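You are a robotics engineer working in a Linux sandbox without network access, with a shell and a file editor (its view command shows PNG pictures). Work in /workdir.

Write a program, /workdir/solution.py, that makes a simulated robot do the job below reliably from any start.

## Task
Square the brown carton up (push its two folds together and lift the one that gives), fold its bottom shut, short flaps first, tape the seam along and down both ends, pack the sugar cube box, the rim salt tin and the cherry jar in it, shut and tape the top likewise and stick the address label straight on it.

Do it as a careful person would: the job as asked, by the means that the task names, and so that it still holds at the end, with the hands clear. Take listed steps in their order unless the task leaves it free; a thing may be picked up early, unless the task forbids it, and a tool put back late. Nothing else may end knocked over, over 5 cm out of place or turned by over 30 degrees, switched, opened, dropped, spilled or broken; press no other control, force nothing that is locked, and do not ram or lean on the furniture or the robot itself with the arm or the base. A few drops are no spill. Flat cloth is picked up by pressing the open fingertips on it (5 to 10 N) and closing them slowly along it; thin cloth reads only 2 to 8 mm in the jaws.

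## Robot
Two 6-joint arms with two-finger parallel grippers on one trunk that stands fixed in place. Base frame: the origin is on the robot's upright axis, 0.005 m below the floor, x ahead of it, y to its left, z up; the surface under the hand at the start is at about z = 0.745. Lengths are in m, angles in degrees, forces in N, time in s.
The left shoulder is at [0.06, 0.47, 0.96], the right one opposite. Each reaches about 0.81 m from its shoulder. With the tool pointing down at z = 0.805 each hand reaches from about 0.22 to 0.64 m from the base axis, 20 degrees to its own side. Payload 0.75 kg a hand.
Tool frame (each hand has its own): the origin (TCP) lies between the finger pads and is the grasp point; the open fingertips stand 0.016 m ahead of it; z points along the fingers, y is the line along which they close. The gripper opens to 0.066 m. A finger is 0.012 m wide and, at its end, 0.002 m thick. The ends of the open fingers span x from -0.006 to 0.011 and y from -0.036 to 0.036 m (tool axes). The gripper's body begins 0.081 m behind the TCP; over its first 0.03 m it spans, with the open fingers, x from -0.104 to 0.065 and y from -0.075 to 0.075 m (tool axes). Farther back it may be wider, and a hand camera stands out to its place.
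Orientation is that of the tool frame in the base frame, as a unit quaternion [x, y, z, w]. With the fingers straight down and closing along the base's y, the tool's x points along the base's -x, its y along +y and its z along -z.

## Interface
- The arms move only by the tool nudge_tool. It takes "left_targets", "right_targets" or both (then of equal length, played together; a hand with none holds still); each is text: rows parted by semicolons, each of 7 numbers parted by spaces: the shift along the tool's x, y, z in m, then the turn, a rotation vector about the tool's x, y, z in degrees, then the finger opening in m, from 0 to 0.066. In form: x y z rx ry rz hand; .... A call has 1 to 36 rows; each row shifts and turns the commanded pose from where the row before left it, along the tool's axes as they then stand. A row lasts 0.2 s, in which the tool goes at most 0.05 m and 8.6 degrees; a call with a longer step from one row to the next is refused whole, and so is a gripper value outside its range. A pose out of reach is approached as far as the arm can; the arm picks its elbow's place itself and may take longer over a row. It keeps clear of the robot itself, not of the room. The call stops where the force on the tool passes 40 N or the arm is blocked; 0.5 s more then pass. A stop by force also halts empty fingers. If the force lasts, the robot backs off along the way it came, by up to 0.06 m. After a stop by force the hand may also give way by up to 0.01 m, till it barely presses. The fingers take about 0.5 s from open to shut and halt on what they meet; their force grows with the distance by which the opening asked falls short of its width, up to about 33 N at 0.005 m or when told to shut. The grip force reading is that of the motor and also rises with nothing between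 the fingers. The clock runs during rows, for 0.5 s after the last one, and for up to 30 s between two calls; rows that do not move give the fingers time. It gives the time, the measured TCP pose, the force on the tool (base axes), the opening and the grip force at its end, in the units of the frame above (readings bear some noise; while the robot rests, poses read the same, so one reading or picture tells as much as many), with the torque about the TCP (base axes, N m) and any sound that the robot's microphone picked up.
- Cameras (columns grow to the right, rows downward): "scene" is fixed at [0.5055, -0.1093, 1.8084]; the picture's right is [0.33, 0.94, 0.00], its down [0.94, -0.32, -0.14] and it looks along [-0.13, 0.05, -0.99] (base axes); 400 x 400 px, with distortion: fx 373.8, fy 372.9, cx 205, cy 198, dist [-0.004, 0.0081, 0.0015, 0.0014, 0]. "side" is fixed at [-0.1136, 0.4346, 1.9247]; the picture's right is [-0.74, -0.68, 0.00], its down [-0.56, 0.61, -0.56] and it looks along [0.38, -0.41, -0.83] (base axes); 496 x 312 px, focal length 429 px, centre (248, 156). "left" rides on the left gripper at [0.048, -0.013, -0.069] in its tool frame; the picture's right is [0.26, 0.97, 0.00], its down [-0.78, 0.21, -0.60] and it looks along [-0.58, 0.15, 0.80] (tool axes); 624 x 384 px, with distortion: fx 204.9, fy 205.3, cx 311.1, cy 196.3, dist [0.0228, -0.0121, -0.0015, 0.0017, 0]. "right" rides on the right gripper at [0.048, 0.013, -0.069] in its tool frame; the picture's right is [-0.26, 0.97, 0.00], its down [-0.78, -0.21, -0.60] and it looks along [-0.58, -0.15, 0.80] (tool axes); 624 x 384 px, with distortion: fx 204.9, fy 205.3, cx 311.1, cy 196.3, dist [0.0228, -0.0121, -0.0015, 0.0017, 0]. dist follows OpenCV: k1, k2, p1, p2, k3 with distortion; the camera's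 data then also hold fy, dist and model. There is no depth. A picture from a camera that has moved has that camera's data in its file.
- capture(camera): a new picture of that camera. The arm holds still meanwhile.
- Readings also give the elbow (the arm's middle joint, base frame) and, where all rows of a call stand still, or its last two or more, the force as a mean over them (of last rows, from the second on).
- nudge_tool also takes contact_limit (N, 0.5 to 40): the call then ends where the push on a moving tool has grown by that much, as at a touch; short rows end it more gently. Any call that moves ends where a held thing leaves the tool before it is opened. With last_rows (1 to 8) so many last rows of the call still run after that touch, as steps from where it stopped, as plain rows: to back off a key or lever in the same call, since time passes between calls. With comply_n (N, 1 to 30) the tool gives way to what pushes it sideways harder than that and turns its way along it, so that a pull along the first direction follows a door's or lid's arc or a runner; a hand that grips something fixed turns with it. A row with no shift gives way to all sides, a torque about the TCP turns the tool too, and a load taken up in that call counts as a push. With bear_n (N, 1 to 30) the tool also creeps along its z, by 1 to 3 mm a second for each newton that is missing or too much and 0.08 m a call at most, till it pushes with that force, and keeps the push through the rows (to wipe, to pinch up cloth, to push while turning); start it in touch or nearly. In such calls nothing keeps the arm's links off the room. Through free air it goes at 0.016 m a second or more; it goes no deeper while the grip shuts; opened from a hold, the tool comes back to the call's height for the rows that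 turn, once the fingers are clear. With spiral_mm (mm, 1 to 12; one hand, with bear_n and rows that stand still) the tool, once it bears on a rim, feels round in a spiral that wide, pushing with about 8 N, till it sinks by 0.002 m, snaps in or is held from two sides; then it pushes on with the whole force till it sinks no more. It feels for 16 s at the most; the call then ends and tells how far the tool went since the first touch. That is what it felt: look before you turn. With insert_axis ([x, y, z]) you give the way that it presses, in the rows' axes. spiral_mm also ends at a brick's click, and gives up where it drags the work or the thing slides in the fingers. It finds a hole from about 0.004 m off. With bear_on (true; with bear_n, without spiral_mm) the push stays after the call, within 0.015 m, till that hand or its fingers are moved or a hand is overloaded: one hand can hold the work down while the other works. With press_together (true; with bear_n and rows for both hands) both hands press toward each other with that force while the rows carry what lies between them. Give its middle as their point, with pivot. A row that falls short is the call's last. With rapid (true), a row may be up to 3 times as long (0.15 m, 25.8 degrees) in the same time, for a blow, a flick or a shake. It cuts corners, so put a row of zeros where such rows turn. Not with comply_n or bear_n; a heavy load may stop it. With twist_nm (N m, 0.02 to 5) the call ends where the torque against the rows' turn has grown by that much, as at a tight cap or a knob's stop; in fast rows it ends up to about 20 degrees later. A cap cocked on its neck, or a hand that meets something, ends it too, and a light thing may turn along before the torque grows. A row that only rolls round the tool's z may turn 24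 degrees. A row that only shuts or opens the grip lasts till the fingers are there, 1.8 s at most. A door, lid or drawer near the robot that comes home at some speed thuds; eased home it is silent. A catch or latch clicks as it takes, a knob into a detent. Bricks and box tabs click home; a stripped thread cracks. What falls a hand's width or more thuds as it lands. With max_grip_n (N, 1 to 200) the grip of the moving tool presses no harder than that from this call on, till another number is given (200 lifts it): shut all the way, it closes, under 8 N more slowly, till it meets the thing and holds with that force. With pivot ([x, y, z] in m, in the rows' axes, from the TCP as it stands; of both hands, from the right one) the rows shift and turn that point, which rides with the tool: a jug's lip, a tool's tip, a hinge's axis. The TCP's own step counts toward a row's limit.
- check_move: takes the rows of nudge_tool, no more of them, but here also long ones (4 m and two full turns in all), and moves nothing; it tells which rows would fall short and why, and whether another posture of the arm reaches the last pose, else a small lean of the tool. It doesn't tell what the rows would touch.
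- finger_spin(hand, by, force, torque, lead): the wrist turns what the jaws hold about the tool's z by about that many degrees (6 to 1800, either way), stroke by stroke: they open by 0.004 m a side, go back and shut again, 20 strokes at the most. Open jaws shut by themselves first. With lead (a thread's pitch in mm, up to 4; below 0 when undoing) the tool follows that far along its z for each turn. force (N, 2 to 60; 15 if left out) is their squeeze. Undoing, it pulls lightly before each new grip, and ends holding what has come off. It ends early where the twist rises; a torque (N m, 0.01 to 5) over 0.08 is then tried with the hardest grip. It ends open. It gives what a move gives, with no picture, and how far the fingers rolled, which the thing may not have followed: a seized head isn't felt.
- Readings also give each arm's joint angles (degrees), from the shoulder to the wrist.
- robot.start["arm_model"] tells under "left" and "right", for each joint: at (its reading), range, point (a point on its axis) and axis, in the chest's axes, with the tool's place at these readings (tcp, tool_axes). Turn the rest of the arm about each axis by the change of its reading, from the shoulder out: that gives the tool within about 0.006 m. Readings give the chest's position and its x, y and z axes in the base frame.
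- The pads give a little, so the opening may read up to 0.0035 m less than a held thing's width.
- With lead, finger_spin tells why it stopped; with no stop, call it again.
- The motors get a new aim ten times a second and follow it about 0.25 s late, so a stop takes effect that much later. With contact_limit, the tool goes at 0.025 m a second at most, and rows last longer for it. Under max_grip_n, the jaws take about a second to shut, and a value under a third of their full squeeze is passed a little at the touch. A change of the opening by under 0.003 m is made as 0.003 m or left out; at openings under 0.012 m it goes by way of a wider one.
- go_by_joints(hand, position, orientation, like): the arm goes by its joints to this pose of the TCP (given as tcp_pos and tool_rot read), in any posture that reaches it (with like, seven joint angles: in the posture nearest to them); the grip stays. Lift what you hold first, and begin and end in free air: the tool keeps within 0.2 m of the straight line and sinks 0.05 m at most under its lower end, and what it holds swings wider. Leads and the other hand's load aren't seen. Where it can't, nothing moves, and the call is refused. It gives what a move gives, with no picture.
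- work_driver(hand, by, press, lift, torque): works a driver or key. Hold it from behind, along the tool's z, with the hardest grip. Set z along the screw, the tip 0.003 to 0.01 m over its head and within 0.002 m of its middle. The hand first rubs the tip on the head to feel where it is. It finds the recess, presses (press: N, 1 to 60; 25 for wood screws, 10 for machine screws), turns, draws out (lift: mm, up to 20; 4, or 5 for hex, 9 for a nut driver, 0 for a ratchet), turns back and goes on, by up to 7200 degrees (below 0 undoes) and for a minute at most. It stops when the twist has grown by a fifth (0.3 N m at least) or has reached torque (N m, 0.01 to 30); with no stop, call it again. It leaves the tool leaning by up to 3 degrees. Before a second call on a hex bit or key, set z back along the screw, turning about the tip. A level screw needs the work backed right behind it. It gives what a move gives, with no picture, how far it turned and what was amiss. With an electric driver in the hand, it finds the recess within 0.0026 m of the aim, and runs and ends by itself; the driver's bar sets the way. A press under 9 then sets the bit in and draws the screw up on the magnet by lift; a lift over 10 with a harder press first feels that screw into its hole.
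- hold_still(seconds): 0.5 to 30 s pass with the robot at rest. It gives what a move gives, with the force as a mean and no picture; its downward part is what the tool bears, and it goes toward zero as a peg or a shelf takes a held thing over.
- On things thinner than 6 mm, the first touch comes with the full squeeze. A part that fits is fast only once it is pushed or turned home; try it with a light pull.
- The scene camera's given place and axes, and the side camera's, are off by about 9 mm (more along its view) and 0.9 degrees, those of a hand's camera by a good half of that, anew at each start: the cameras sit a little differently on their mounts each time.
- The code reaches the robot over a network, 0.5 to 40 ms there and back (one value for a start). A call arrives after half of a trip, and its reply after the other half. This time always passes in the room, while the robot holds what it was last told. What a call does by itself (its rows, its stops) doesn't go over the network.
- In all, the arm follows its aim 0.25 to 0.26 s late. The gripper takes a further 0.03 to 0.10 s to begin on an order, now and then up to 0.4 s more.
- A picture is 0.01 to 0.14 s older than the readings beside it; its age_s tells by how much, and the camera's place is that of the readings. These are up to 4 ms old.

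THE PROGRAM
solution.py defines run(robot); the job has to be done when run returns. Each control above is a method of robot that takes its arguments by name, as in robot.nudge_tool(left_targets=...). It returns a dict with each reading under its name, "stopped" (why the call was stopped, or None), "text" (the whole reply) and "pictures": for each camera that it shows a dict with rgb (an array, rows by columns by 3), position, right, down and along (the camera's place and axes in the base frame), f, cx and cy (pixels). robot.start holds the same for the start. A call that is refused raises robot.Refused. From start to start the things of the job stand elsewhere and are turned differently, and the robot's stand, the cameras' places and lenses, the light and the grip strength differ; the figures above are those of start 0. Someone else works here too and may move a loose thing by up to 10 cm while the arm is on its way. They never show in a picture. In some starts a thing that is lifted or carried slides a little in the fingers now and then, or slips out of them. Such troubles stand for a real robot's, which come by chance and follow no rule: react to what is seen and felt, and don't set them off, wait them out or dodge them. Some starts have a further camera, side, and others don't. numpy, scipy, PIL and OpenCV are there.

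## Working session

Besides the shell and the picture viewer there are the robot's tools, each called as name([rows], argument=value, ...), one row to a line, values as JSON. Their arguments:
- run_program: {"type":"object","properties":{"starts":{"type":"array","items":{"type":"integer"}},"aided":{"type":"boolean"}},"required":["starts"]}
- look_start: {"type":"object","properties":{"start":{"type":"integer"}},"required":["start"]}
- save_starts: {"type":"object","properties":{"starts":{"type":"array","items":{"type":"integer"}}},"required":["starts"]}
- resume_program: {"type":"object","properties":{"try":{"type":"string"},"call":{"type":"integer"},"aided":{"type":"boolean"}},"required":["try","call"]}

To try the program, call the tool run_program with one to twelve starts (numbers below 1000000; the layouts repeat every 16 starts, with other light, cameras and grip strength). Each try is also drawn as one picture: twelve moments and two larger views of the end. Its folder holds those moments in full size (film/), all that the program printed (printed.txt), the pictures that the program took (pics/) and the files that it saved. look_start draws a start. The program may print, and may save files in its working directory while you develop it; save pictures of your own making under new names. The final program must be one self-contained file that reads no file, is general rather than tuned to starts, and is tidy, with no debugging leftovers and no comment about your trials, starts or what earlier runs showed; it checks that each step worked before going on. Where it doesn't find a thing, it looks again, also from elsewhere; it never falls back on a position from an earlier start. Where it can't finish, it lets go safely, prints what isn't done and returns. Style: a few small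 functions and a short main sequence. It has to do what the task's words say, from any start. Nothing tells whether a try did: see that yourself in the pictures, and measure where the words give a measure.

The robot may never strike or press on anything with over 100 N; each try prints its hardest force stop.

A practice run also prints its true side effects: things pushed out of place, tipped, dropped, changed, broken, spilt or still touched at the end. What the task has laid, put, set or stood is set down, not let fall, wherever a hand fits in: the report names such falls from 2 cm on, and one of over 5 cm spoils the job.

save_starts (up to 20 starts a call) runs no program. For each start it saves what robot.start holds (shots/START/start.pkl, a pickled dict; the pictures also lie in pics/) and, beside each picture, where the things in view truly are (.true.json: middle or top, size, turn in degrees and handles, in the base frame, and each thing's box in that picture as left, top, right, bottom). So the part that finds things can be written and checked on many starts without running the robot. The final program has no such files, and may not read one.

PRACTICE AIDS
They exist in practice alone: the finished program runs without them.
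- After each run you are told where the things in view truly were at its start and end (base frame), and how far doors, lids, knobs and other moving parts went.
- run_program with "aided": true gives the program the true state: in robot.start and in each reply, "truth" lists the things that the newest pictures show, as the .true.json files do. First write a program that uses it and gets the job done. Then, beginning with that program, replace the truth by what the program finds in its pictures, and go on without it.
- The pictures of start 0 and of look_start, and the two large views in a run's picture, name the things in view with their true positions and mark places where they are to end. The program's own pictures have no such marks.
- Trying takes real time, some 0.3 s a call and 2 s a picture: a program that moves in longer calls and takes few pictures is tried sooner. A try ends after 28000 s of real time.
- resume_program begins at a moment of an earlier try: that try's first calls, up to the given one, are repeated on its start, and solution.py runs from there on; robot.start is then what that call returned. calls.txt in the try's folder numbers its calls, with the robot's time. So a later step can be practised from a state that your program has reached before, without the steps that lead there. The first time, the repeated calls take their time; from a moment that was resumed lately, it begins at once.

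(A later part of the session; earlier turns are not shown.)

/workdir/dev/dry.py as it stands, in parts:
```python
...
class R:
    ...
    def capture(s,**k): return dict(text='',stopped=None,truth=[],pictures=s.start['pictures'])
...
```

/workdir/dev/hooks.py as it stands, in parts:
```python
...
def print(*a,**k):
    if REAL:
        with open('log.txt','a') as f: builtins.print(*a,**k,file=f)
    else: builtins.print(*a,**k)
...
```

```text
truly, at the start (base frame, m): brown carton middle [0.332, -0.089, 0.749], turned -99.0 degrees; sugar cube box middle [0.272, 0.153, 0.764], turned -134.0 degrees; brown carton inside top [0.283, -0.082, 0.835], turned -99.0 degrees; rim salt tin middle [0.368, 0.335, 0.764], turned 2.0 degrees; cherry jar middle [0.362, 0.087, 0.777], turned 25.0 degrees; address label middle [0.496, 0.126, 0.822], turned -114.0 degrees; brown carton left wall middle [0.338, -0.055, 0.755], turned to 2.0 degrees (shut 90.0, open 0.0); brown carton left top flap middle [0.431, -0.069, 0.755], turned to 0.0 degrees (shut 90.0, open 0.0); brown carton front top flap middle [0.43, -0.105, 0.749], turned to 0.0 degrees (shut 90.0, open 0.0); brown carton left bottom flap middle [0.244, -0.04, 0.755], turned to 0.0 degrees (shut 90.0, open 0.0); brown carton front bottom flap middle [0.235, -0.074, 0.749], turned to 0.0 degrees (shut 90.0, open 0.0); brown carton back wall middle [0.306, -0.257, 0.758], turned to 178.0 degrees (shut 90.0, open 0.0); brown carton back top flap middle [0.404, -0.272, 0.758], turned to 0.0 degrees (shut 90.0, open 0.0); brown carton back bottom flap middle [0.208, -0.242, 0.758], turned to 0.0 degrees (shut 90.0, open 0.0); brown carton right wall middle [0.301, -0.292, 0.752], turned to 2.0 degrees (shut 90.0,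 open 0.0); brown carton right top flap middle [0.395, -0.307, 0.752], turned to -0.0 degrees (shut 90.0, open 0.0)
truly, at the end (base frame, m): brown carton middle [0.441, -0.194, 0.804], turned -64.0 degrees; sugar cube box middle [0.366, -0.234, 0.771], turned -63.0 degrees; brown carton inside top [0.364, -0.233, 0.755], turned -64.0 degrees; rim salt tin middle [0.329, -0.159, 0.771], turned -62.0 degrees; cherry jar middle [0.404, -0.308, 0.784], turned -96.0 degrees; address label middle [0.496, 0.126, 0.822], turned -114.0 degrees; brown carton back top flap middle [0.284, -0.266, 0.903], turned to 1.0 degrees (shut 90.0, open 0.0); brown carton right top flap middle [0.401, -0.306, 0.879], turned to 57.8 degrees (shut 90.0, open 0.0); brown carton right wall middle [0.416, -0.34, 0.804], turned to 91.8 degrees (shut 90.0, open 0.0); brown carton front top flap middle [0.441, -0.194, 0.903], turned to 0.1 degrees (shut 90.0, open 0.0); brown carton back wall middle [0.283, -0.266, 0.804], turned to 88.2 degrees (shut 90.0, open 0.0); brown carton left top flap middle [0.323, -0.154, 0.88], turned to 56.1 degrees (shut 90.0, open 0.0); red tape gun middle [0.407, -0.594, 0.776], turned 18.0 degrees
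truly, parts that move: brown carton left wall turns from 90 (shut) to 0 (open) degrees: 2 at the start, 2 to 135 on the way, 91.8 at the end; brown carton left top flap turns from 90 (shut) to 0 (open) degrees: 0 at the start, -0.1 to 108.8 on the way, 56.1 at the end; brown carton front top flap turns from 90 (shut) to 0 (open) degrees: 0 at the start, 0 to 1.7 on the way, 0.1 at the end; brown carton left bottom flap turns from 90 (shut) to 0 (open) degrees: 0 at the start, 0 to 109.3 on the way, 89.8 at the end; brown carton front bottom flap turns from 90 (shut) to 0 (open) degrees: 0 at the start, -0.1 to 90.3 on the way, 90 at the end; brown carton back wall turns from 90 (shut) to 0 (open) degrees: 178 at the start, 45 to 178 on the way, 88.2 at the end; brown carton back top flap turns from 90 (shut) to 0 (open) degrees: 0 at the start, -0.3 to 1.2 on the way, 1 at the end; brown carton back bottom flap turns from 90 (shut) to 0 (open) degrees: 0 at the start, -0.2 to 90.3 on the way, 90 at the end
Stopped because the carton does not slide. Not done: fold the top shut, tape the top, stick the label on, put the tape gun back.

start 247: the program ran to its end; ended at 1400 s after 704 calls; force stops 0; side effects: none; picture: runs/129_start247/film.png
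truly, at the start (base frame, m): brown carton middle [0.382, -0.078, 0.748], turned -95.0 degrees; sugar cube box middle [0.458, 0.107, 0.763], turned 32.0 degrees; brown carton inside top [0.332, -0.073, 0.835], turned -95.0 degrees; rim salt tin middle [0.45, 0.222, 0.763], turned 19.0 degrees; cherry jar middle [0.562, 0.022, 0.776], turned -137.0 degrees; address label middle [0.658, 0.152, 0.822], turned -132.0 degrees; brown carton back wall middle [0.366, -0.247, 0.758], turned to 178.0 degrees (shut 90.0, open 0.0); brown carton left wall middle [0.385, -0.043, 0.755], turned to 2.0 degrees (shut 90.0, open 0.0); brown carton front top flap middle [0.48, -0.087, 0.748], turned to 0.0 degrees (shut 90.0, open 0.0); brown carton back top flap middle [0.464, -0.257, 0.758], turned to 0.0 degrees (shut 90.0, open 0.0); brown carton left top flap middle [0.479, -0.052, 0.755], turned to 0.0 degrees (shut 90.0, open 0.0); brown carton front bottom flap middle [0.283, -0.069, 0.748], turned to 0.0 degrees (shut 90.0, open 0.0); brown carton back bottom flap middle [0.267, -0.238, 0.758], turned to 0.0 degrees (shut 90.0, open 0.0); brown carton left bottom flap middle [0.29, -0.034, 0.755], turned to 0.0 degrees (shut 90.0, open 0.0); leaflet middle [0.763, -0.361, 0.879], turned -106.0 degrees; label feeder middle [0.678, 0.135, 0.784], turned -132.0 degrees
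truly, at the end (base frame, m): brown carton middle [0.499, -0.117, 0.804], turned -46.0 degrees; sugar cube box middle [0.441, -0.179, 0.77], turned -44.0 degrees; brown carton inside top [0.437, -0.177, 0.754], turned -46.0 degrees; rim salt tin middle [0.382, -0.119, 0.771], turned 153.0 degrees; cherry jar middle [0.499, -0.235, 0.784], turned -152.0 degrees; address label middle [0.46, -0.137, 0.861], turned -136.0 degrees; brown carton right top flap middle [0.491, -0.231, 0.856], turned to 89.8 degrees (shut 90.0, open 0.0); brown carton back top flap middle [0.402, -0.204, 0.859], turned to 90.1 degrees (shut 90.0, open 0.0); red tape gun middle [0.429, -0.613, 0.775], turned -23.0 degrees; brown carton back wall middle [0.371, -0.234, 0.804], turned to 88.3 degrees (shut 90.0, open 0.0); brown carton right wall middle [0.52, -0.263, 0.804], turned to 91.7 degrees (shut 90.0, open 0.0)
truly, parts that move: brown carton back wall turns from 90 (shut) to 0 (open) degrees: 178 at the start, 45 to 178 on the way, 88.3 at the end; brown carton left wall turns from 90 (shut) to 0 (open) degrees: 2 at the start, 2 to 135 on the way, 91.7 at the end; brown carton front top flap turns from 90 (shut) to 0 (open) degrees: 0 at the start, -0.5 to 90.3 on the way, 90.1 at the end; brown carton back top flap turns from 90 (shut) to 0 (open) degrees: 0 at the start, 0 to 90.3 on the way, 90.1 at the end; brown carton left top flap turns from 90 (shut) to 0 (open) degrees: 0 at the start, 0 to 104.3 on the way, 89.8 at the end; brown carton front bottom flap turns from 90 (shut) to 0 (open) degrees: 0 at the start, 0 to 90.3 on the way, 90 at the end; brown carton back bottom flap turns from 90 (shut) to 0 (open) degrees: 0 at the start, 0 to 90.3 on the way, 90 at the end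; brown carton left bottom flap turns from 90 (shut) to 0 (open) degrees: 0 at the start, 0 to 106.7 on the way, 89.7 at the end

start 248: the program ran to its end; ended at 1300 s after 669 calls; force stops 1, the hardest at 40 N; side effects: none; picture: runs/129_start248/film.png
truly, at the start (base frame, m): brown carton middle [0.444, -0.218, 0.752], turned -76.0 degrees; sugar cube box middle [0.275, 0.048, 0.767], turned 111.0 degrees; brown carton inside top [0.396, -0.23, 0.838], turned -76.0 degrees; rim salt tin middle [0.368, 0.016, 0.767], turned 179.0 degrees; cherry jar middle [0.333, 0.168, 0.78], turned -142.0 degrees; address label middle [0.481, 0.074, 0.825], turned -76.0 degrees; label feeder middle [0.506, 0.08, 0.787], turned -76.0 degrees; brown carton left bottom flap middle [0.344, -0.207, 0.758], turned to 0.0 degrees (shut 90.0, open 0.0); brown carton front bottom flap middle [0.348, -0.242, 0.752], turned to 0.0 degrees (shut 90.0, open 0.0); brown carton left wall middle [0.436, -0.184, 0.758], turned to 2.0 degrees (shut 90.0, open 0.0); brown carton left top flap middle [0.528, -0.161, 0.758], turned to 0.0 degrees (shut 90.0, open 0.0); brown carton back bottom flap middle [0.389, -0.407, 0.761], turned to 0.0 degrees (shut 90.0, open 0.0); brown carton back wall middle [0.485, -0.383, 0.761], turned to 178.0 degrees (shut 90.0, open 0.0); brown carton front top flap middle [0.54, -0.195, 0.752], turned to 0.0 degrees (shut 90.0, open 0.0); brown carton back top flap middle [0.581, -0.36, 0.761], turned to 0.0 degrees (shut 90.0, open 0.0)
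truly, at the end (base frame, m): brown carton middle [0.493, -0.115, 0.807], turned -45.0 degrees; sugar cube box middle [0.435, -0.176, 0.774], turned 134.0 degrees; brown carton inside top [0.432, -0.177, 0.758], turned -45.0 degrees; rim salt tin middle [0.374, -0.118, 0.774], turned -16.0 degrees; cherry jar middle [0.494, -0.237, 0.787], turned 113.0 degrees; address label middle [0.453, -0.14, 0.865], turned -135.0 degrees; brown carton back top flap middle [0.397, -0.204, 0.863], turned to 90.1 degrees (shut 90.0, open 0.0); brown carton right top flap middle [0.487, -0.229, 0.859], turned to 89.9 degrees (shut 90.0, open 0.0); brown carton back wall middle [0.367, -0.234, 0.807], turned to 88.2 degrees (shut 90.0, open 0.0); brown carton right wall middle [0.516, -0.261, 0.807], turned to 91.8 degrees (shut 90.0, open 0.0); brown carton front top flap middle [0.463, -0.146, 0.863], turned to 90.2 degrees (shut 90.0, open 0.0)
truly, parts that move: brown carton left bottom flap turns from 90 (shut) to 0 (open) degrees: 0 at the start, 0 to 108.6 on the way, 89.7 at the end; brown carton front bottom flap turns from 90 (shut) to 0 (open) degrees: 0 at the start, 0 to 90.3 on the way, 90 at the end; brown carton left wall turns from 90 (shut) to 0 (open) degrees: 2 at the start, 2 to 135 on the way, 91.8 at the end; brown carton left top flap turns from 90 (shut) to 0 (open) degrees: 0 at the start, 0 to 107.6 on the way, 89.9 at the end; brown carton back bottom flap turns from 90 (shut) to 0 (open) degrees: 0 at the start, -3 to 90.3 on the way, 90 at the end; brown carton back wall turns from 90 (shut) to 0 (open) degrees: 178 at the start, 45 to 178 on the way, 88.2 at the end; brown carton front top flap turns from 90 (shut) to 0 (open) degrees: 0 at the start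, -0.5 to 90.3 on the way, 90.2 at the end; brown carton back top flap turns from 90 (shut) to 0 (open) degrees: 0 at the start, -0.2 to 90.3 on the way, 90.1 at the end

start 249: the program ran to its end; ended at 1667 s after 985 calls; force stops 0; side effects: none; picture: runs/129_start249/film.png
truly, at the start (base frame, m): brown carton middle [0.3, -0.178, 0.748], turned -92.0 degrees; sugar cube box middle [0.401, 0.028, 0.763], turned -36.0 degrees; brown carton inside top [0.25, -0.176, 0.835], turned -92.0 degrees; rim salt tin middle [0.372, 0.239, 0.763], turned 69.0 degrees; cherry jar middle [0.399, 0.152, 0.776], turned 46.0 degrees; address label middle [0.538, 0.048, 0.822], turned -91.0 degrees; brown carton left top flap middle [0.396, -0.145, 0.755], turned to 0.0 degrees (shut 90.0, open 0.0); brown carton front top flap middle [0.399, -0.18, 0.748], turned to 0.0 degrees (shut 90.0, open 0.0); brown carton left wall middle [0.301, -0.143, 0.755], turned to 2.0 degrees (shut 90.0, open 0.0); brown carton back top flap middle [0.394, -0.35, 0.758], turned to 0.0 degrees (shut 90.0, open 0.0); brown carton back wall middle [0.295, -0.347, 0.758], turned to 178.0 degrees (shut 90.0, open 0.0); label feeder middle [0.564, 0.047, 0.784], turned -91.0 degrees; brown carton left bottom flap middle [0.206, -0.14, 0.755], turned to 0.0 degrees (shut 90.0, open 0.0); brown carton front bottom flap middle [0.201, -0.175, 0.748], turned to 0.0 degrees (shut 90.0, open 0.0); brown carton back bottom flap middle [0.196, -0.345, 0.758], turned to 0.0 degrees (shut 90.0, open 0.0); leaflet middle [0.739, -0.26, 0.879], turned -96.0 degrees
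truly, at the end (base frame, m): brown carton middle [0.446, -0.148, 0.922], turned -68.0 degrees; sugar cube box middle [0.394, 0.052, 0.763], turned -24.0 degrees; rim salt tin middle [0.372, 0.239, 0.763], turned 69.0 degrees; cherry jar middle [0.399, 0.152, 0.776], turned 46.0 degrees; address label middle [0.538, 0.048, 0.822], turned -91.0 degrees; brown carton front top flap middle [0.354, -0.185, 0.922], turned to -0.4 degrees (shut 90.0, open 0.0); brown carton right top flap middle [0.401, -0.292, 0.835], turned to 1.4 degrees (shut 90.0, open 0.0); brown carton right wall middle [0.49, -0.258, 0.835], turned to 92.1 degrees (shut 90.0, open 0.0)
truly, parts that move: brown carton left top flap turns from 90 (shut) to 0 (open) degrees: 0 at the start, 0 to 10.1 on the way, 1.4 at the end; brown carton front top flap turns from 90 (shut) to 0 (open) degrees: 0 at the start, -0.5 to 2.3 on the way, -0.4 at the end; brown carton left wall turns from 90 (shut) to 0 (open) degrees: 2 at the start, 2 to 135 on the way, 92.1 at the end; brown carton back top flap turns from 90 (shut) to 0 (open) degrees: 0 at the start, 0 to 1.6 on the way, 0.9 at the end; brown carton back wall turns from 90 (shut) to 0 (open) degrees: 178 at the start, 45 to 178 on the way, 87.9 at the end; brown carton left bottom flap turns from 90 (shut) to 0 (open) degrees: 0 at the start, 0 to 105.9 on the way, 89.7 at the end; brown carton front bottom flap turns from 90 (shut) to 0 (open) degrees: 0 at the start, 0 to 90.3 on the way, 89.7 at the end; brown carton back bottom flap turns from 90 (shut) to 0 (open) degrees: 0 at the start, 0 to 90.3 on the way, 89.6 at the end
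Stopped because the carton does not slide. Not done: pack the goods, fold the top shut, tape the top, stick the label on, put the tape gun back.

start 250: the program ran to its end; ended at 1439 s after 751 calls; force stops 0; side effects: none; picture: runs/129_start250/film.png
truly, at the start (base frame, m): brown carton middle [0.347, -0.19, 0.741], turned -73.0 degrees; sugar cube box middle [0.305, 0.133, 0.756], turned -98.0 degrees; brown carton inside top [0.299, -0.205, 0.828], turned -73.0 degrees; rim salt tin middle [0.331, 0.02, 0.756], turned -123.0 degrees; cherry jar middle [0.392, 0.211, 0.769], turned -133.0 degrees; address label middle [0.485, 0.03, 0.814], turned -85.0 degrees; brown carton back top flap middle [0.492, -0.323, 0.751], turned to 0.0 degrees (shut 90.0, open 0.0); brown carton back wall middle [0.397, -0.352, 0.751], turned to 178.0 degrees (shut 90.0, open 0.0); brown carton right top flap middle [0.498, -0.358, 0.744], turned to -0.0 degrees (shut 90.0, open 0.0); brown carton right wall middle [0.408, -0.386, 0.744], turned to 2.0 degrees (shut 90.0, open 0.0); brown carton front top flap middle [0.441, -0.161, 0.741], turned to 0.0 degrees (shut 90.0, open 0.0); brown carton left top flap middle [0.427, -0.129, 0.748], turned to 0.0 degrees (shut 90.0, open 0.0); brown carton back bottom flap middle [0.303, -0.382, 0.751], turned to 0.0 degrees (shut 90.0, open 0.0); brown carton left wall middle [0.336, -0.157, 0.748], turned to 2.0 degrees (shut 90.0, open 0.0); brown carton right bottom flap middle [0.317, -0.414, 0.744], turned to -0.0 degrees (shut 90.0, open 0.0); brown carton front bottom flap middle [0.252, -0.22, 0.741], turned to 0.0 degrees (shut 90.0, open 0.0)
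truly, at the end (base frame, m): brown carton middle [0.465, -0.155, 0.797], turned -55.0 degrees; sugar cube box middle [0.397, -0.206, 0.763], turned 125.0 degrees; brown carton inside top [0.394, -0.205, 0.747], turned -55.0 degrees; rim salt tin middle [0.351, -0.136, 0.763], turned 31.0 degrees; address label middle [0.417, -0.171, 0.854], turned -146.0 degrees; brown carton right top flap middle [0.44, -0.266, 0.849], turned to 89.9 degrees (shut 90.0, open 0.0); brown carton back top flap middle [0.355, -0.226, 0.852], turned to 90.1 degrees (shut 90.0, open 0.0); brown carton back wall middle [0.32, -0.251, 0.797], turned to 88.0 degrees (shut 90.0, open 0.0); brown carton right wall middle [0.463, -0.302, 0.797], turned to 92.0 degrees (shut 90.0, open 0.0); brown carton front top flap middle [0.43, -0.18, 0.852], turned to 90.2 degrees (shut 90.0, open 0.0)
truly, parts that move: brown carton back top flap turns from 90 (shut) to 0 (open) degrees: 0 at the start, -0.1 to 90.3 on the way, 90.1 at the end; brown carton back wall turns from 90 (shut) to 0 (open) degrees: 178 at the start, 45 to 178 on the way, 88 at the end; brown carton right top flap turns from 90 (shut) to 0 (open) degrees: -0 at the start, -0 to 106.9 on the way, 89.9 at the end; brown carton right wall turns from 90 (shut) to 0 (open) degrees: 2 at the start, 2 to 135 on the way, 92 at the end; brown carton front top flap turns from 90 (shut) to 0 (open) degrees: 0 at the start, -0.1 to 90.3 on the way, 90.2 at the end; brown carton left top flap turns from 90 (shut) to 0 (open) degrees: 0 at the start, 0 to 106.9 on the way, 89.9 at the end; brown carton back bottom flap turns from 90 (shut) to 0 (open) degrees: 0 at the start, 0 to 90.3 on the way, 90 at the end; brown carton left wall turns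 from 90 (shut) to 0 (open) degrees: 2 at the start, 2 to 135 on the way, 92 at the end

start 251: the program ran to its end; ended at 1433 s after 739 calls; force stops 0; side effects: none; picture: runs/129_start251/film.png
truly, at the start (base frame, m): brown carton middle [0.422, -0.202, 0.734], turned -116.0 degrees; sugar cube box middle [0.411, 0.032, 0.749], turned 36.0 degrees; brown carton inside top [0.377, -0.18, 0.821], turned -116.0 degrees; rim salt tin middle [0.476, 0.147, 0.749], turned 161.0 degrees; cherry jar middle [0.373, 0.178, 0.762], turned -94.0 degrees; address label middle [0.576, 0.119, 0.808], turned -118.0 degrees; brown carton left bottom flap middle [0.352, -0.129, 0.741], turned to 0.0 degrees (shut 90.0, open 0.0); brown carton left wall middle [0.437, -0.17, 0.741], turned to 2.0 degrees (shut 90.0, open 0.0); brown carton front bottom flap middle [0.333, -0.159, 0.734], turned to 0.0 degrees (shut 90.0, open 0.0); brown carton back bottom flap middle [0.26, -0.313, 0.744], turned to 0.0 degrees (shut 90.0, open 0.0); brown carton left top flap middle [0.523, -0.211, 0.741], turned to 0.0 degrees (shut 90.0, open 0.0); brown carton back wall middle [0.349, -0.355, 0.744], turned to 178.0 degrees (shut 90.0, open 0.0); brown carton front top flap middle [0.511, -0.244, 0.734], turned to 0.0 degrees (shut 90.0, open 0.0); brown carton right bottom flap middle [0.248, -0.346, 0.737], turned to -0.0 degrees (shut 90.0, open 0.0); brown carton back top flap middle [0.438, -0.398, 0.744], turned to 0.0 degrees (shut 90.0, open 0.0); label feeder middle [0.599, 0.107, 0.77], turned -118.0 degrees
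truly, at the end (base frame, m): brown carton middle [0.457, -0.152, 0.79], turned -54.0 degrees; sugar cube box middle [0.393, -0.208, 0.755], turned -55.0 degrees; brown carton inside top [0.387, -0.203, 0.74], turned -54.0 degrees; rim salt tin middle [0.343, -0.137, 0.757], turned -72.0 degrees; cherry jar middle [0.437, -0.269, 0.77], turned 60.0 degrees; address label middle [0.412, -0.169, 0.847], turned -143.0 degrees; brown carton right top flap middle [0.433, -0.264, 0.842], turned to 89.9 degrees (shut 90.0, open 0.0); brown carton back top flap middle [0.349, -0.225, 0.845], turned to 90.1 degrees (shut 90.0, open 0.0); red tape gun middle [0.32, -0.627, 0.761], turned 1.0 degrees; brown carton right wall middle [0.457, -0.3, 0.79], turned to 91.3 degrees (shut 90.0, open 0.0); brown carton back wall middle [0.314, -0.251, 0.79], turned to 88.7 degrees (shut 90.0, open 0.0); brown carton front top flap middle [0.422, -0.177, 0.845], turned to 90.2 degrees (shut 90.0, open 0.0)
truly, parts that move: brown carton left bottom flap turns from 90 (shut) to 0 (open) degrees: 0 at the start, 0 to 107.7 on the way, 89.7 at the end; brown carton left wall turns from 90 (shut) to 0 (open) degrees: 2 at the start, 2 to 135 on the way, 91.3 at the end; brown carton front bottom flap turns from 90 (shut) to 0 (open) degrees: 0 at the start, 0 to 90.3 on the way, 90 at the end; brown carton back bottom flap turns from 90 (shut) to 0 (open) degrees: 0 at the start, 0 to 90.3 on the way, 90 at the end; brown carton left top flap turns from 90 (shut) to 0 (open) degrees: 0 at the start, 0 to 109.3 on the way, 89.9 at the end; brown carton back wall turns from 90 (shut) to 0 (open) degrees: 178 at the start, 45 to 178 on the way, 88.7 at the end; brown carton front top flap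 turns from 90 (shut) to 0 (open) degrees: 0 at the start, -0.8 to 90.3 on the way, 90.2 at the end; brown carton right bottom flap turns from 90 (shut) to 0 (open) degrees: -0 at the start, -0 to 108.7 on the way, 89.7 at the end
```

```bash
cd /workdir; ls runs/129_start244 runs/129_start244/film; ls runs/129_start244/pics | grep png | tail -42 | tr '\n' ' '; cat runs/129_start244/pics/$(ls runs/129_start244/pics | grep json | tail -1) | tr -d ' \n' | cut -c1-500; echo; tail -230 runs/129_start244/calls.txt | awk '{printf "%s:%d%s ", $1, $2, substr($4,1,1)}'; cat montage.py
```

```text
runs/129_start244:
calls.txt
film
film.png
pics
printed.txt
solution.py

runs/129_start244/film:
00_0s.png
01_45s.png
02_95s.png
03_149s.png
04_200s.png
05_290s.png
06_381s.png
07_553s.png
08_617s.png
09_690s.png
10_729s.png
11_820s.png
185_right.png 186_scene.png 203_left.png 204_right.png 205_scene.png 222_left.png 223_right.png 224_scene.png 261_left.png 262_right.png 263_scene.png 297_right.png 298_scene.png 304_right.png 311_right.png 316_right.png 352_right.png 353_scene.png 364_left.png 365_right.png 366_scene.png 394_left.png 395_right.png 396_scene.png 413_right.png 414_scene.png 420_right.png 426_right.png 427_scene.png 433_right.png 434_scene.png 444_right.png 445_scene.png 450_right.png 456_right.png 457_scene.png 467_right.png 468_scene.png 473_right.png 504_right.png 505_scene.png 510_right.png {"position":[0.2798,-0.3611,0.9917],"right":[0.9144,0.4042,0.0228],"down":[0.3084,-0.7321,0.6075],"along":[0.2622,-0.5484,-0.794],"f":204.9,"cx":311.1,"cy":196.3,"fy":205.3,"dist":[0.0228,-0.0121,-0.0015,0.0017,0],"model":"radial","age_s":0.037}

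267:462n 268:463n 269:466n 270:467h 271:467c 272:470n 273:476n 274:476n 275:477h 276:477c 277:482n 278:483n 279:484n 280:492n 281:496n 282:497n 283:498n 284:502n 285:503n 286:504n 287:511n 288:519n 289:524n 290:532n 291:533n 292:539n 293:540n 294:541n 295:543n 296:544n 297:550n 298:551g 299:551g 300:552n 301:554n 302:555n 303:556n 304:557n 305:559n 306:564n 307:565n 308:566h 309:566c 310:566c 311:567n 312:569n 313:570n 314:575n 315:576n 316:577n 317:581n 318:582n 319:583n 320:584h 321:584c 322:584c 323:584c 324:588n 325:592n 326:596n 327:599n 328:600n 329:601n 330:602n 331:603n 332:604n 333:604n 334:605n 335:606n 336:607n 337:608n 338:609n 339:610n 340:611n 341:615n 342:616n 343:619n 344:620n 345:623g 346:627n 347:628n 348:629h 349:629c 350:629c 351:629c 352:630n 353:633n 354:634n 355:640n 356:640n 357:642n 358:643n 359:648n 360:648n 361:649n 362:651n 363:652n 364:653n 365:655n 366:656n 367:657h 368:657c 369:657c 370:659n 371:667n 372:667n 373:670n 374:671h 375:671c 376:673n 377:674n 378:679n 379:681n 380:682h 381:682c 382:682c 383:684n 384:684n 385:687n 386:688n 387:689h 388:689c 389:689c 390:691n 391:692n 392:694n 393:696n 394:696n 395:697n 396:700n 397:701n 398:702h 399:702c 400:702c 401:704n 402:706n 403:708n 404:709h 405:709c 406:712n 407:713n 408:715n 409:717n 410:718h 411:718c 412:718c 413:719n 414:721n 415:722n 416:723n 417:723n 418:724n 419:726n 420:727n 421:728h 422:728c 423:728c 424:730n 425:733n 426:735n 427:736h 428:736c 429:740n 430:741g 431:742n 432:742g 433:744n 434:744g 435:745n 436:746g 437:747n 438:748g 439:749n 440:749g 441:751n 442:752g 443:753n 444:753g 445:755n 446:755g 447:756n 448:757g 449:758n 450:759n 451:762n 452:764n 453:764n 454:765n 455:770n 456:771n 457:772h 458:772c 459:772c 460:774n 461:777n 462:779n 463:780h 464:780c 465:784n 466:785g 467:786n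 468:787g 469:788n 470:789n 471:789g 472:790n 473:791g 474:792n 475:793n 476:794g 477:794n 478:795g 479:796n 480:797n 481:798g 482:798n 483:799g 484:800n 485:801n 486:802g 487:803n 488:803g 489:804n 490:806n 491:809n 492:810n 493:811n 494:812n 495:814n 496:819n import sys, cv2, numpy as np
def montage(paths, out, cols, scale=1.0):
    ims=[cv2.imread(p) if isinstance(p,str) else p for p in paths]
    ims=[cv2.resize(i,None,fx=scale,fy=scale,interpolation=cv2.INTER_CUBIC) for i in ims]
    h=max(i.shape[0] for i in ims); w=max(i.shape[1] for i in ims)
    rows=(len(ims)+cols-1)//cols
    M=np.zeros((rows*h,cols*w,3),np.uint8)
    for k,i in enumerate(ims):
        r,c=divmod(k,cols); M[r*h:r*h+i.shape[0],c*w:c*w+i.shape[1]]=i
    cv2.imwrite(out,M)
if __name__=='__main__':
    montage(sys.argv[4:],sys.argv[1],int(sys.argv[2]),float(sys.argv[3]))
```

View /workdir/runs/129_start244/film.png

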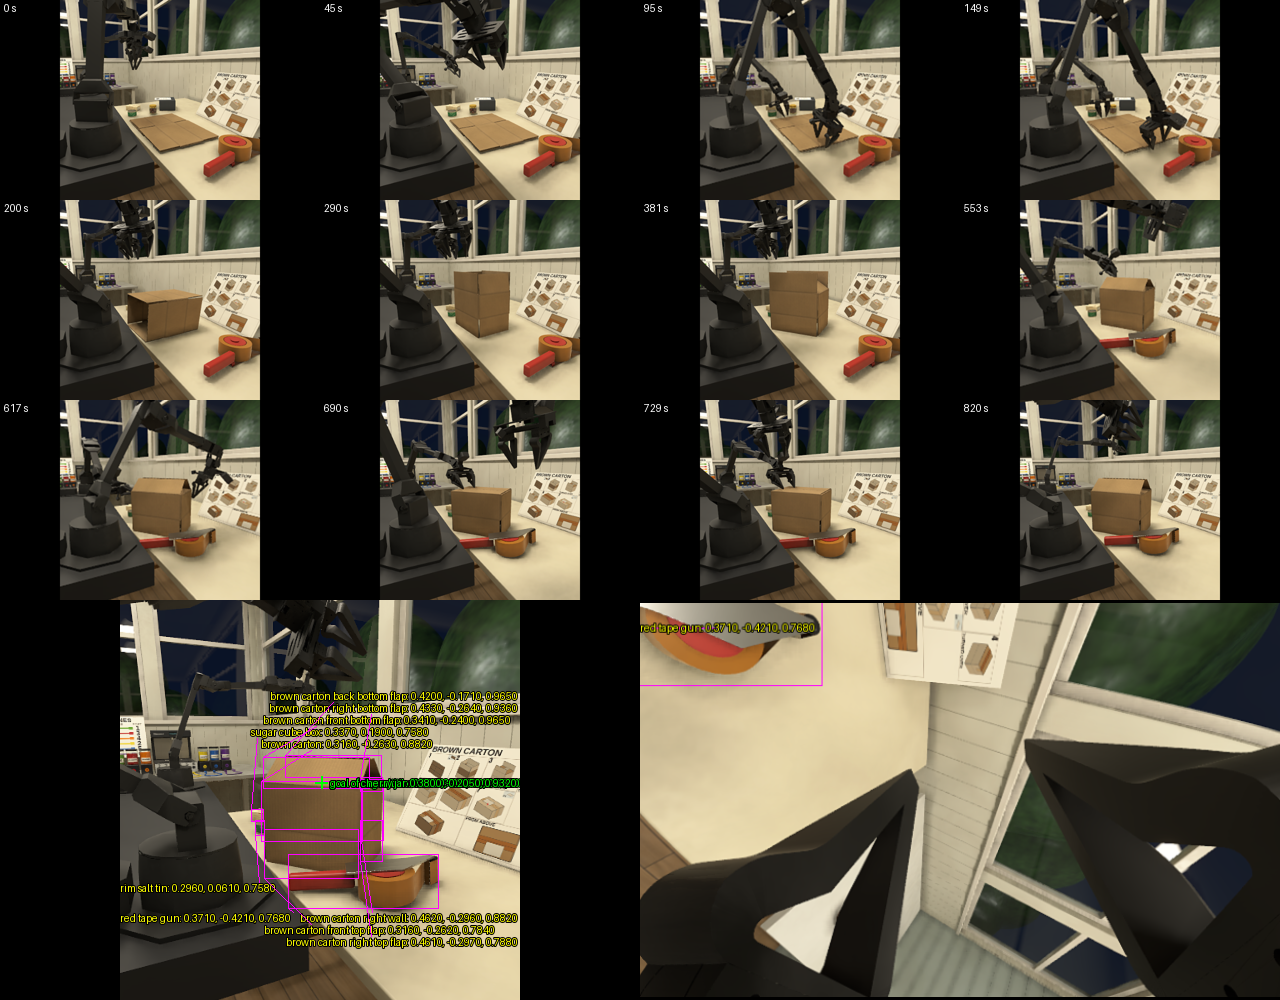

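```bash
cd /workdir/runs/129_start244 && python3 ../../montage.py ../../tmp/v.png 3 0.7 pics/311_right.png pics/316_right.png pics/352_right.png film/07_553s.png pics/353_scene.png pics/365_right.png pics/420_right.png pics/450_right.png pics/473_right.png
```

```text
(no output)
```

View /workdir/tmp/v.png

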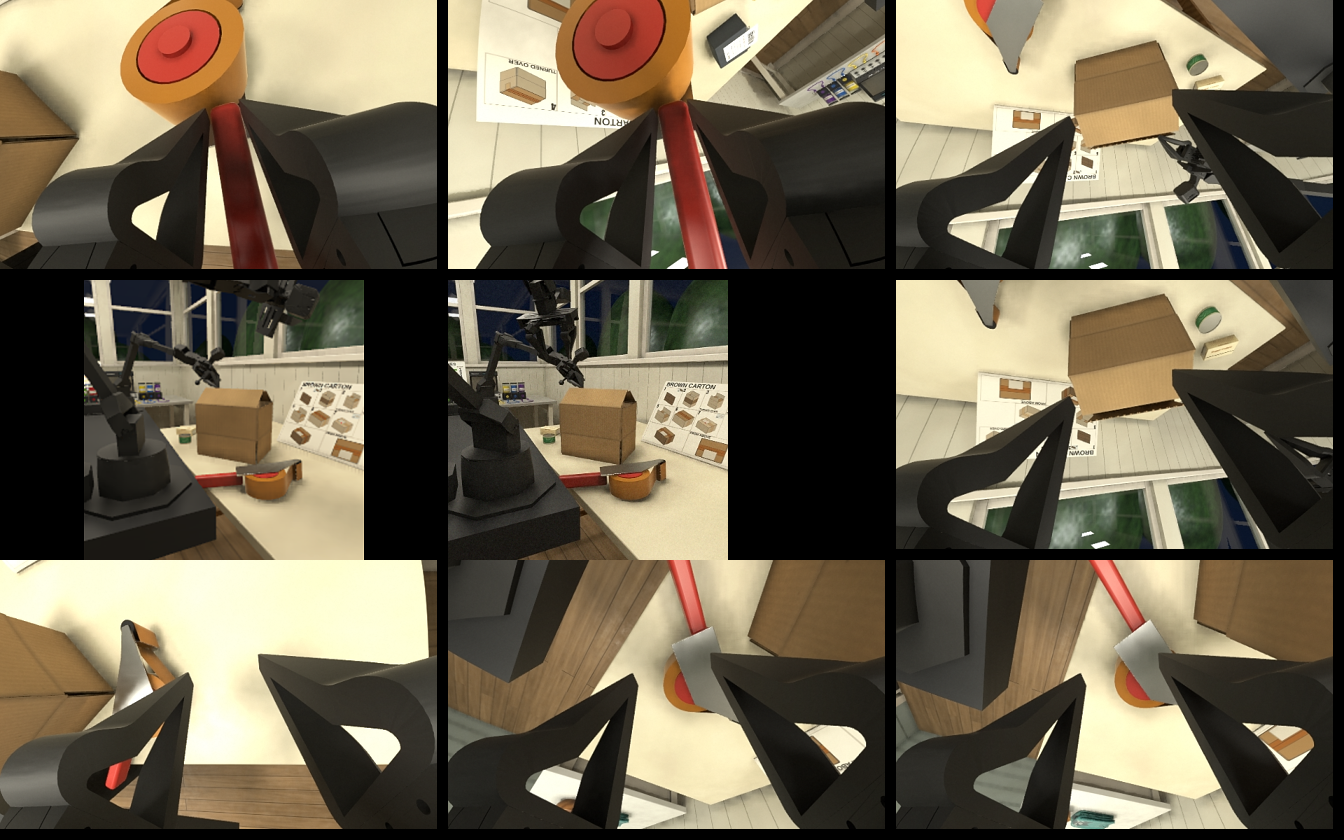

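```bash
cd /workdir && cat > solution.py <<'E'
def run(robot):
    for c in ('right','scene','left'):
        r=robot.capture(camera=c)
        for t in r['truth']:
            if t['name'] in('red tape gun',): print(t)
    print(r['text'][:0], {k:robot.start[k] for k in robot.start if k.startswith('right_')})
E
for k in 246 249; do tail -$((k==246?110:640)) runs/129_start$k/calls.txt | awk '{c=substr($4,1,1); if(c=="h") printf " %s:%d", $1, $2; else printf "%s", c}'; echo; done
```

```text
gnn 517:1046cccnnnnnnnnnnnnnnnnnnnnnnn 544:1098cccnnnnnnnnnnnnn 561:1154cccnnnnnnnnnnnnn 578:1210cccnnnnnnnnnnnnn 595:1266cccnnnnnnnnnnnnn 612:1322cccnnnnnnnn
nnnnnnnnnnngnn 338:642cccnnnnnnnnnnnnnnnnnnnngnn 365:700cccnnnnnnnnnnnnn 382:724cccnnnnnnnnnnnnnnnnnnnnnnnnnnnnnnnnnnnnngn 425:794cccnnnnnnnnnnnnnnnnnnnnnnnnngnn 457:847cccnnnnnnnnnnnnnnnnnnnnnnnnngnn 489:901cccnnnnnnnnnnnnnnnnnnnnnnnnnngnn 522:957cccnnnnnnnnnnnnnnnnnnnnnnnnnnngnn 556:1012cccnnnnnnnnnnnnnnnnnnnnnnnnnnnnnnnnnnnnngn 599:1080cccnnnnnnnnnnnnnnnnnnnnnnnnnngnn 632:1134cccnnnnnnnnnnnnnnnnnnnnnnnnnnngnn 666:1189cccnnnnnnnnnnnnnnnnnnnnnnnnnngnn 699:1244cccnnnnnnnnnnnnnnnnnnnnnnnnnnnnngnn 735:1302cccnnnnnnnnnnnnnnnnnnnnnnnnnnnnnnnnnnnnnngn 779:1371cccnnnnnnnnnnnnnnnnnnnnnnnnnnnnngnn 815:1428cccnnnnnnnnnnnnnnnnnnnnnnnnnnngnn 849:1485cccnnnnnnnnnnnnnnnnnnnnnnnnnnnnngnn 885:1543cccnnnnnnnnnnnnnnnnnnnnnnnnnnngnn 919:1599cccnnnnnnnnnnnnnnnnnnnnnnnnnngnn 952:1654cccnnnnnnnn
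```

resume_program(try="129_start244", call=280, aided=true)

```text
start 244: the program ran to its end; ended at 493 s after 3 calls; force stops 0; side effects: gift carton back bottom is still touched; gift carton front bottom is still touched; gift gun is still touched; picture: runs/130_start244/film.png
truly, at the start (base frame, m): brown carton middle [0.401, -0.137, 0.743], turned -88.0 degrees; sugar cube box middle [0.337, 0.19, 0.758], turned 133.0 degrees; brown carton inside top [0.352, -0.138, 0.829], turned -88.0 degrees; rim salt tin middle [0.296, 0.061, 0.758], turned 123.0 degrees; cherry jar middle [0.429, 0.044, 0.771], turned 159.0 degrees; address label middle [0.541, 0.134, 0.816], turned -113.0 degrees; brown carton left bottom flap middle [0.305, -0.105, 0.75], turned to 0.0 degrees (shut 90.0, open 0.0); brown carton front bottom flap middle [0.303, -0.14, 0.743], turned to 0.0 degrees (shut 90.0, open 0.0); label feeder middle [0.565, 0.124, 0.778], turned -113.0 degrees; brown carton left wall middle [0.4, -0.102, 0.75], turned to 2.0 degrees (shut 90.0, open 0.0); brown carton left top flap middle [0.495, -0.099, 0.75], turned to 0.0 degrees (shut 90.0, open 0.0); brown carton back bottom flap middle [0.308, -0.31, 0.753], turned to 0.0 degrees (shut 90.0, open 0.0); brown carton back wall middle [0.406, -0.307, 0.753], turned to 178.0 degrees (shut 90.0, open 0.0); brown carton front top flap middle [0.5, -0.134, 0.743], turned to 0.0 degrees (shut 90.0, open 0.0); brown carton right bottom flap middle [0.312, -0.345, 0.746], turned to -0.0 degrees (shut 90.0, open 0.0); brown carton right wall middle [0.407, -0.342, 0.746], turned to 2.0 degrees (shut 90.0, open 0.0)
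truly, at the end (base frame, m): brown carton middle [0.331, -0.249, 0.882], turned -44.0 degrees; sugar cube box middle [0.337, 0.19, 0.758], turned 133.0 degrees; brown carton inside top [0.391, -0.186, 0.932], turned -44.0 degrees; rim salt tin middle [0.296, 0.061, 0.758], turned 123.0 degrees; cherry jar middle [0.429, 0.044, 0.771], turned 159.0 degrees; address label middle [0.541, 0.134, 0.816], turned -113.0 degrees; brown carton left bottom flap middle [0.332, -0.128, 0.934], turned to 90.0 degrees (shut 90.0, open 0.0); red tape gun middle [0.501, -0.301, 1.082], turned -154.0 degrees; brown carton left wall middle [0.3, -0.1, 0.882], turned to 92.1 degrees (shut 90.0, open 0.0); brown carton back bottom flap middle [0.416, -0.15, 0.938], turned to 90.3 degrees (shut 90.0, open 0.0); brown carton front bottom flap middle [0.36, -0.217, 0.938], turned to 90.3 degrees (shut 90.0, open 0.0); brown carton back wall middle [0.446, -0.119, 0.882], turned to 87.9 degrees (shut 90.0, open 0.0); brown carton right bottom flap middle [0.444, -0.239, 0.934], turned to 90.0 degrees (shut 90.0, open 0.0); brown carton left top flap middle [0.3, -0.1, 0.787], turned to 0.0 degrees (shut 90.0, open 0.0); brown carton front top flap middle [0.331, -0.248, 0.784], turned to 1.4 degrees (shut 90.0, open 0.0); brown carton back top flap middle [0.446, -0.119, 0.784], turned to 0.5 degrees (shut 90.0, open 0.0)
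truly, parts that move: brown carton left bottom flap turns from 90 (shut) to 0 (open) degrees: 0 at the start, 0 to 107.4 on the way, 90 at the end; brown carton front bottom flap turns from 90 (shut) to 0 (open) degrees: 0 at the start, 0 to 90.3 on the way, 90.3 at the end; brown carton left wall turns from 90 (shut) to 0 (open) degrees: 2 at the start, 2 to 135 on the way, 92.1 at the end; brown carton left top flap turns from 90 (shut) to 0 (open) degrees: 0 at the start, 0 to 0 on the way, 0 at the end; brown carton back bottom flap turns from 90 (shut) to 0 (open) degrees: 0 at the start, -0.4 to 90.3 on the way, 90.3 at the end; brown carton back wall turns from 90 (shut) to 0 (open) degrees: 178 at the start, 45 to 178 on the way, 87.9 at the end; brown carton front top flap turns from 90 (shut) to 0 (open) degrees: 0 at the start, 0 to 2 on the way, 1.4 at the end; brown carton right bottom flap turns from 90 (shut) to 0 (open) degrees: -0 at the start, -0 to 108.9 on the way, 90 at the end
{'name': 'red tape gun', 'centre': [0.501, -0.301, 1.082], 'size': [0.307, 0.125, 0.058], 'yaw': -154.0, 'tilt': 71, 'foot_top_z': [0.921, 1.243], 'handles': [[0.517, -0.275, 1.172]]}
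{'name': 'red tape gun', 'centre': [0.501, -0.301, 1.082], 'size': [0.307, 0.125, 0.058], 'yaw': -154.0, 'tilt': 71, 'foot_top_z': [0.921, 1.243], 'handles': [[0.517, -0.275, 1.172]]}
{'name': 'red tape gun', 'centre': [0.501, -0.301, 1.082], 'size': [0.307, 0.125, 0.058], 'yaw': -154.0, 'tilt': 71, 'foot_top_z': [0.921, 1.243], 'handles': [[0.517, -0.275, 1.172]]}
 {'right_tcp_pos': [0.4817, -0.3057, 1.1327], 'right_tool_rot': [-0.345, 0.851, 0.209, 0.336], 'right_wrist_force': [16.2, 0.2, 7.2], 'right_ft_torque': [0.19, 0.44, 0.17], 'right_grip_width': 0.0216, 'right_gripper_force': 33.1, 'right_joint angles': [7.9, -3.8, 0.0, 92.5, 36.8, 60.8, -45.8], 'right_elbow': [0.0989, -0.4651, 1.263]}
```

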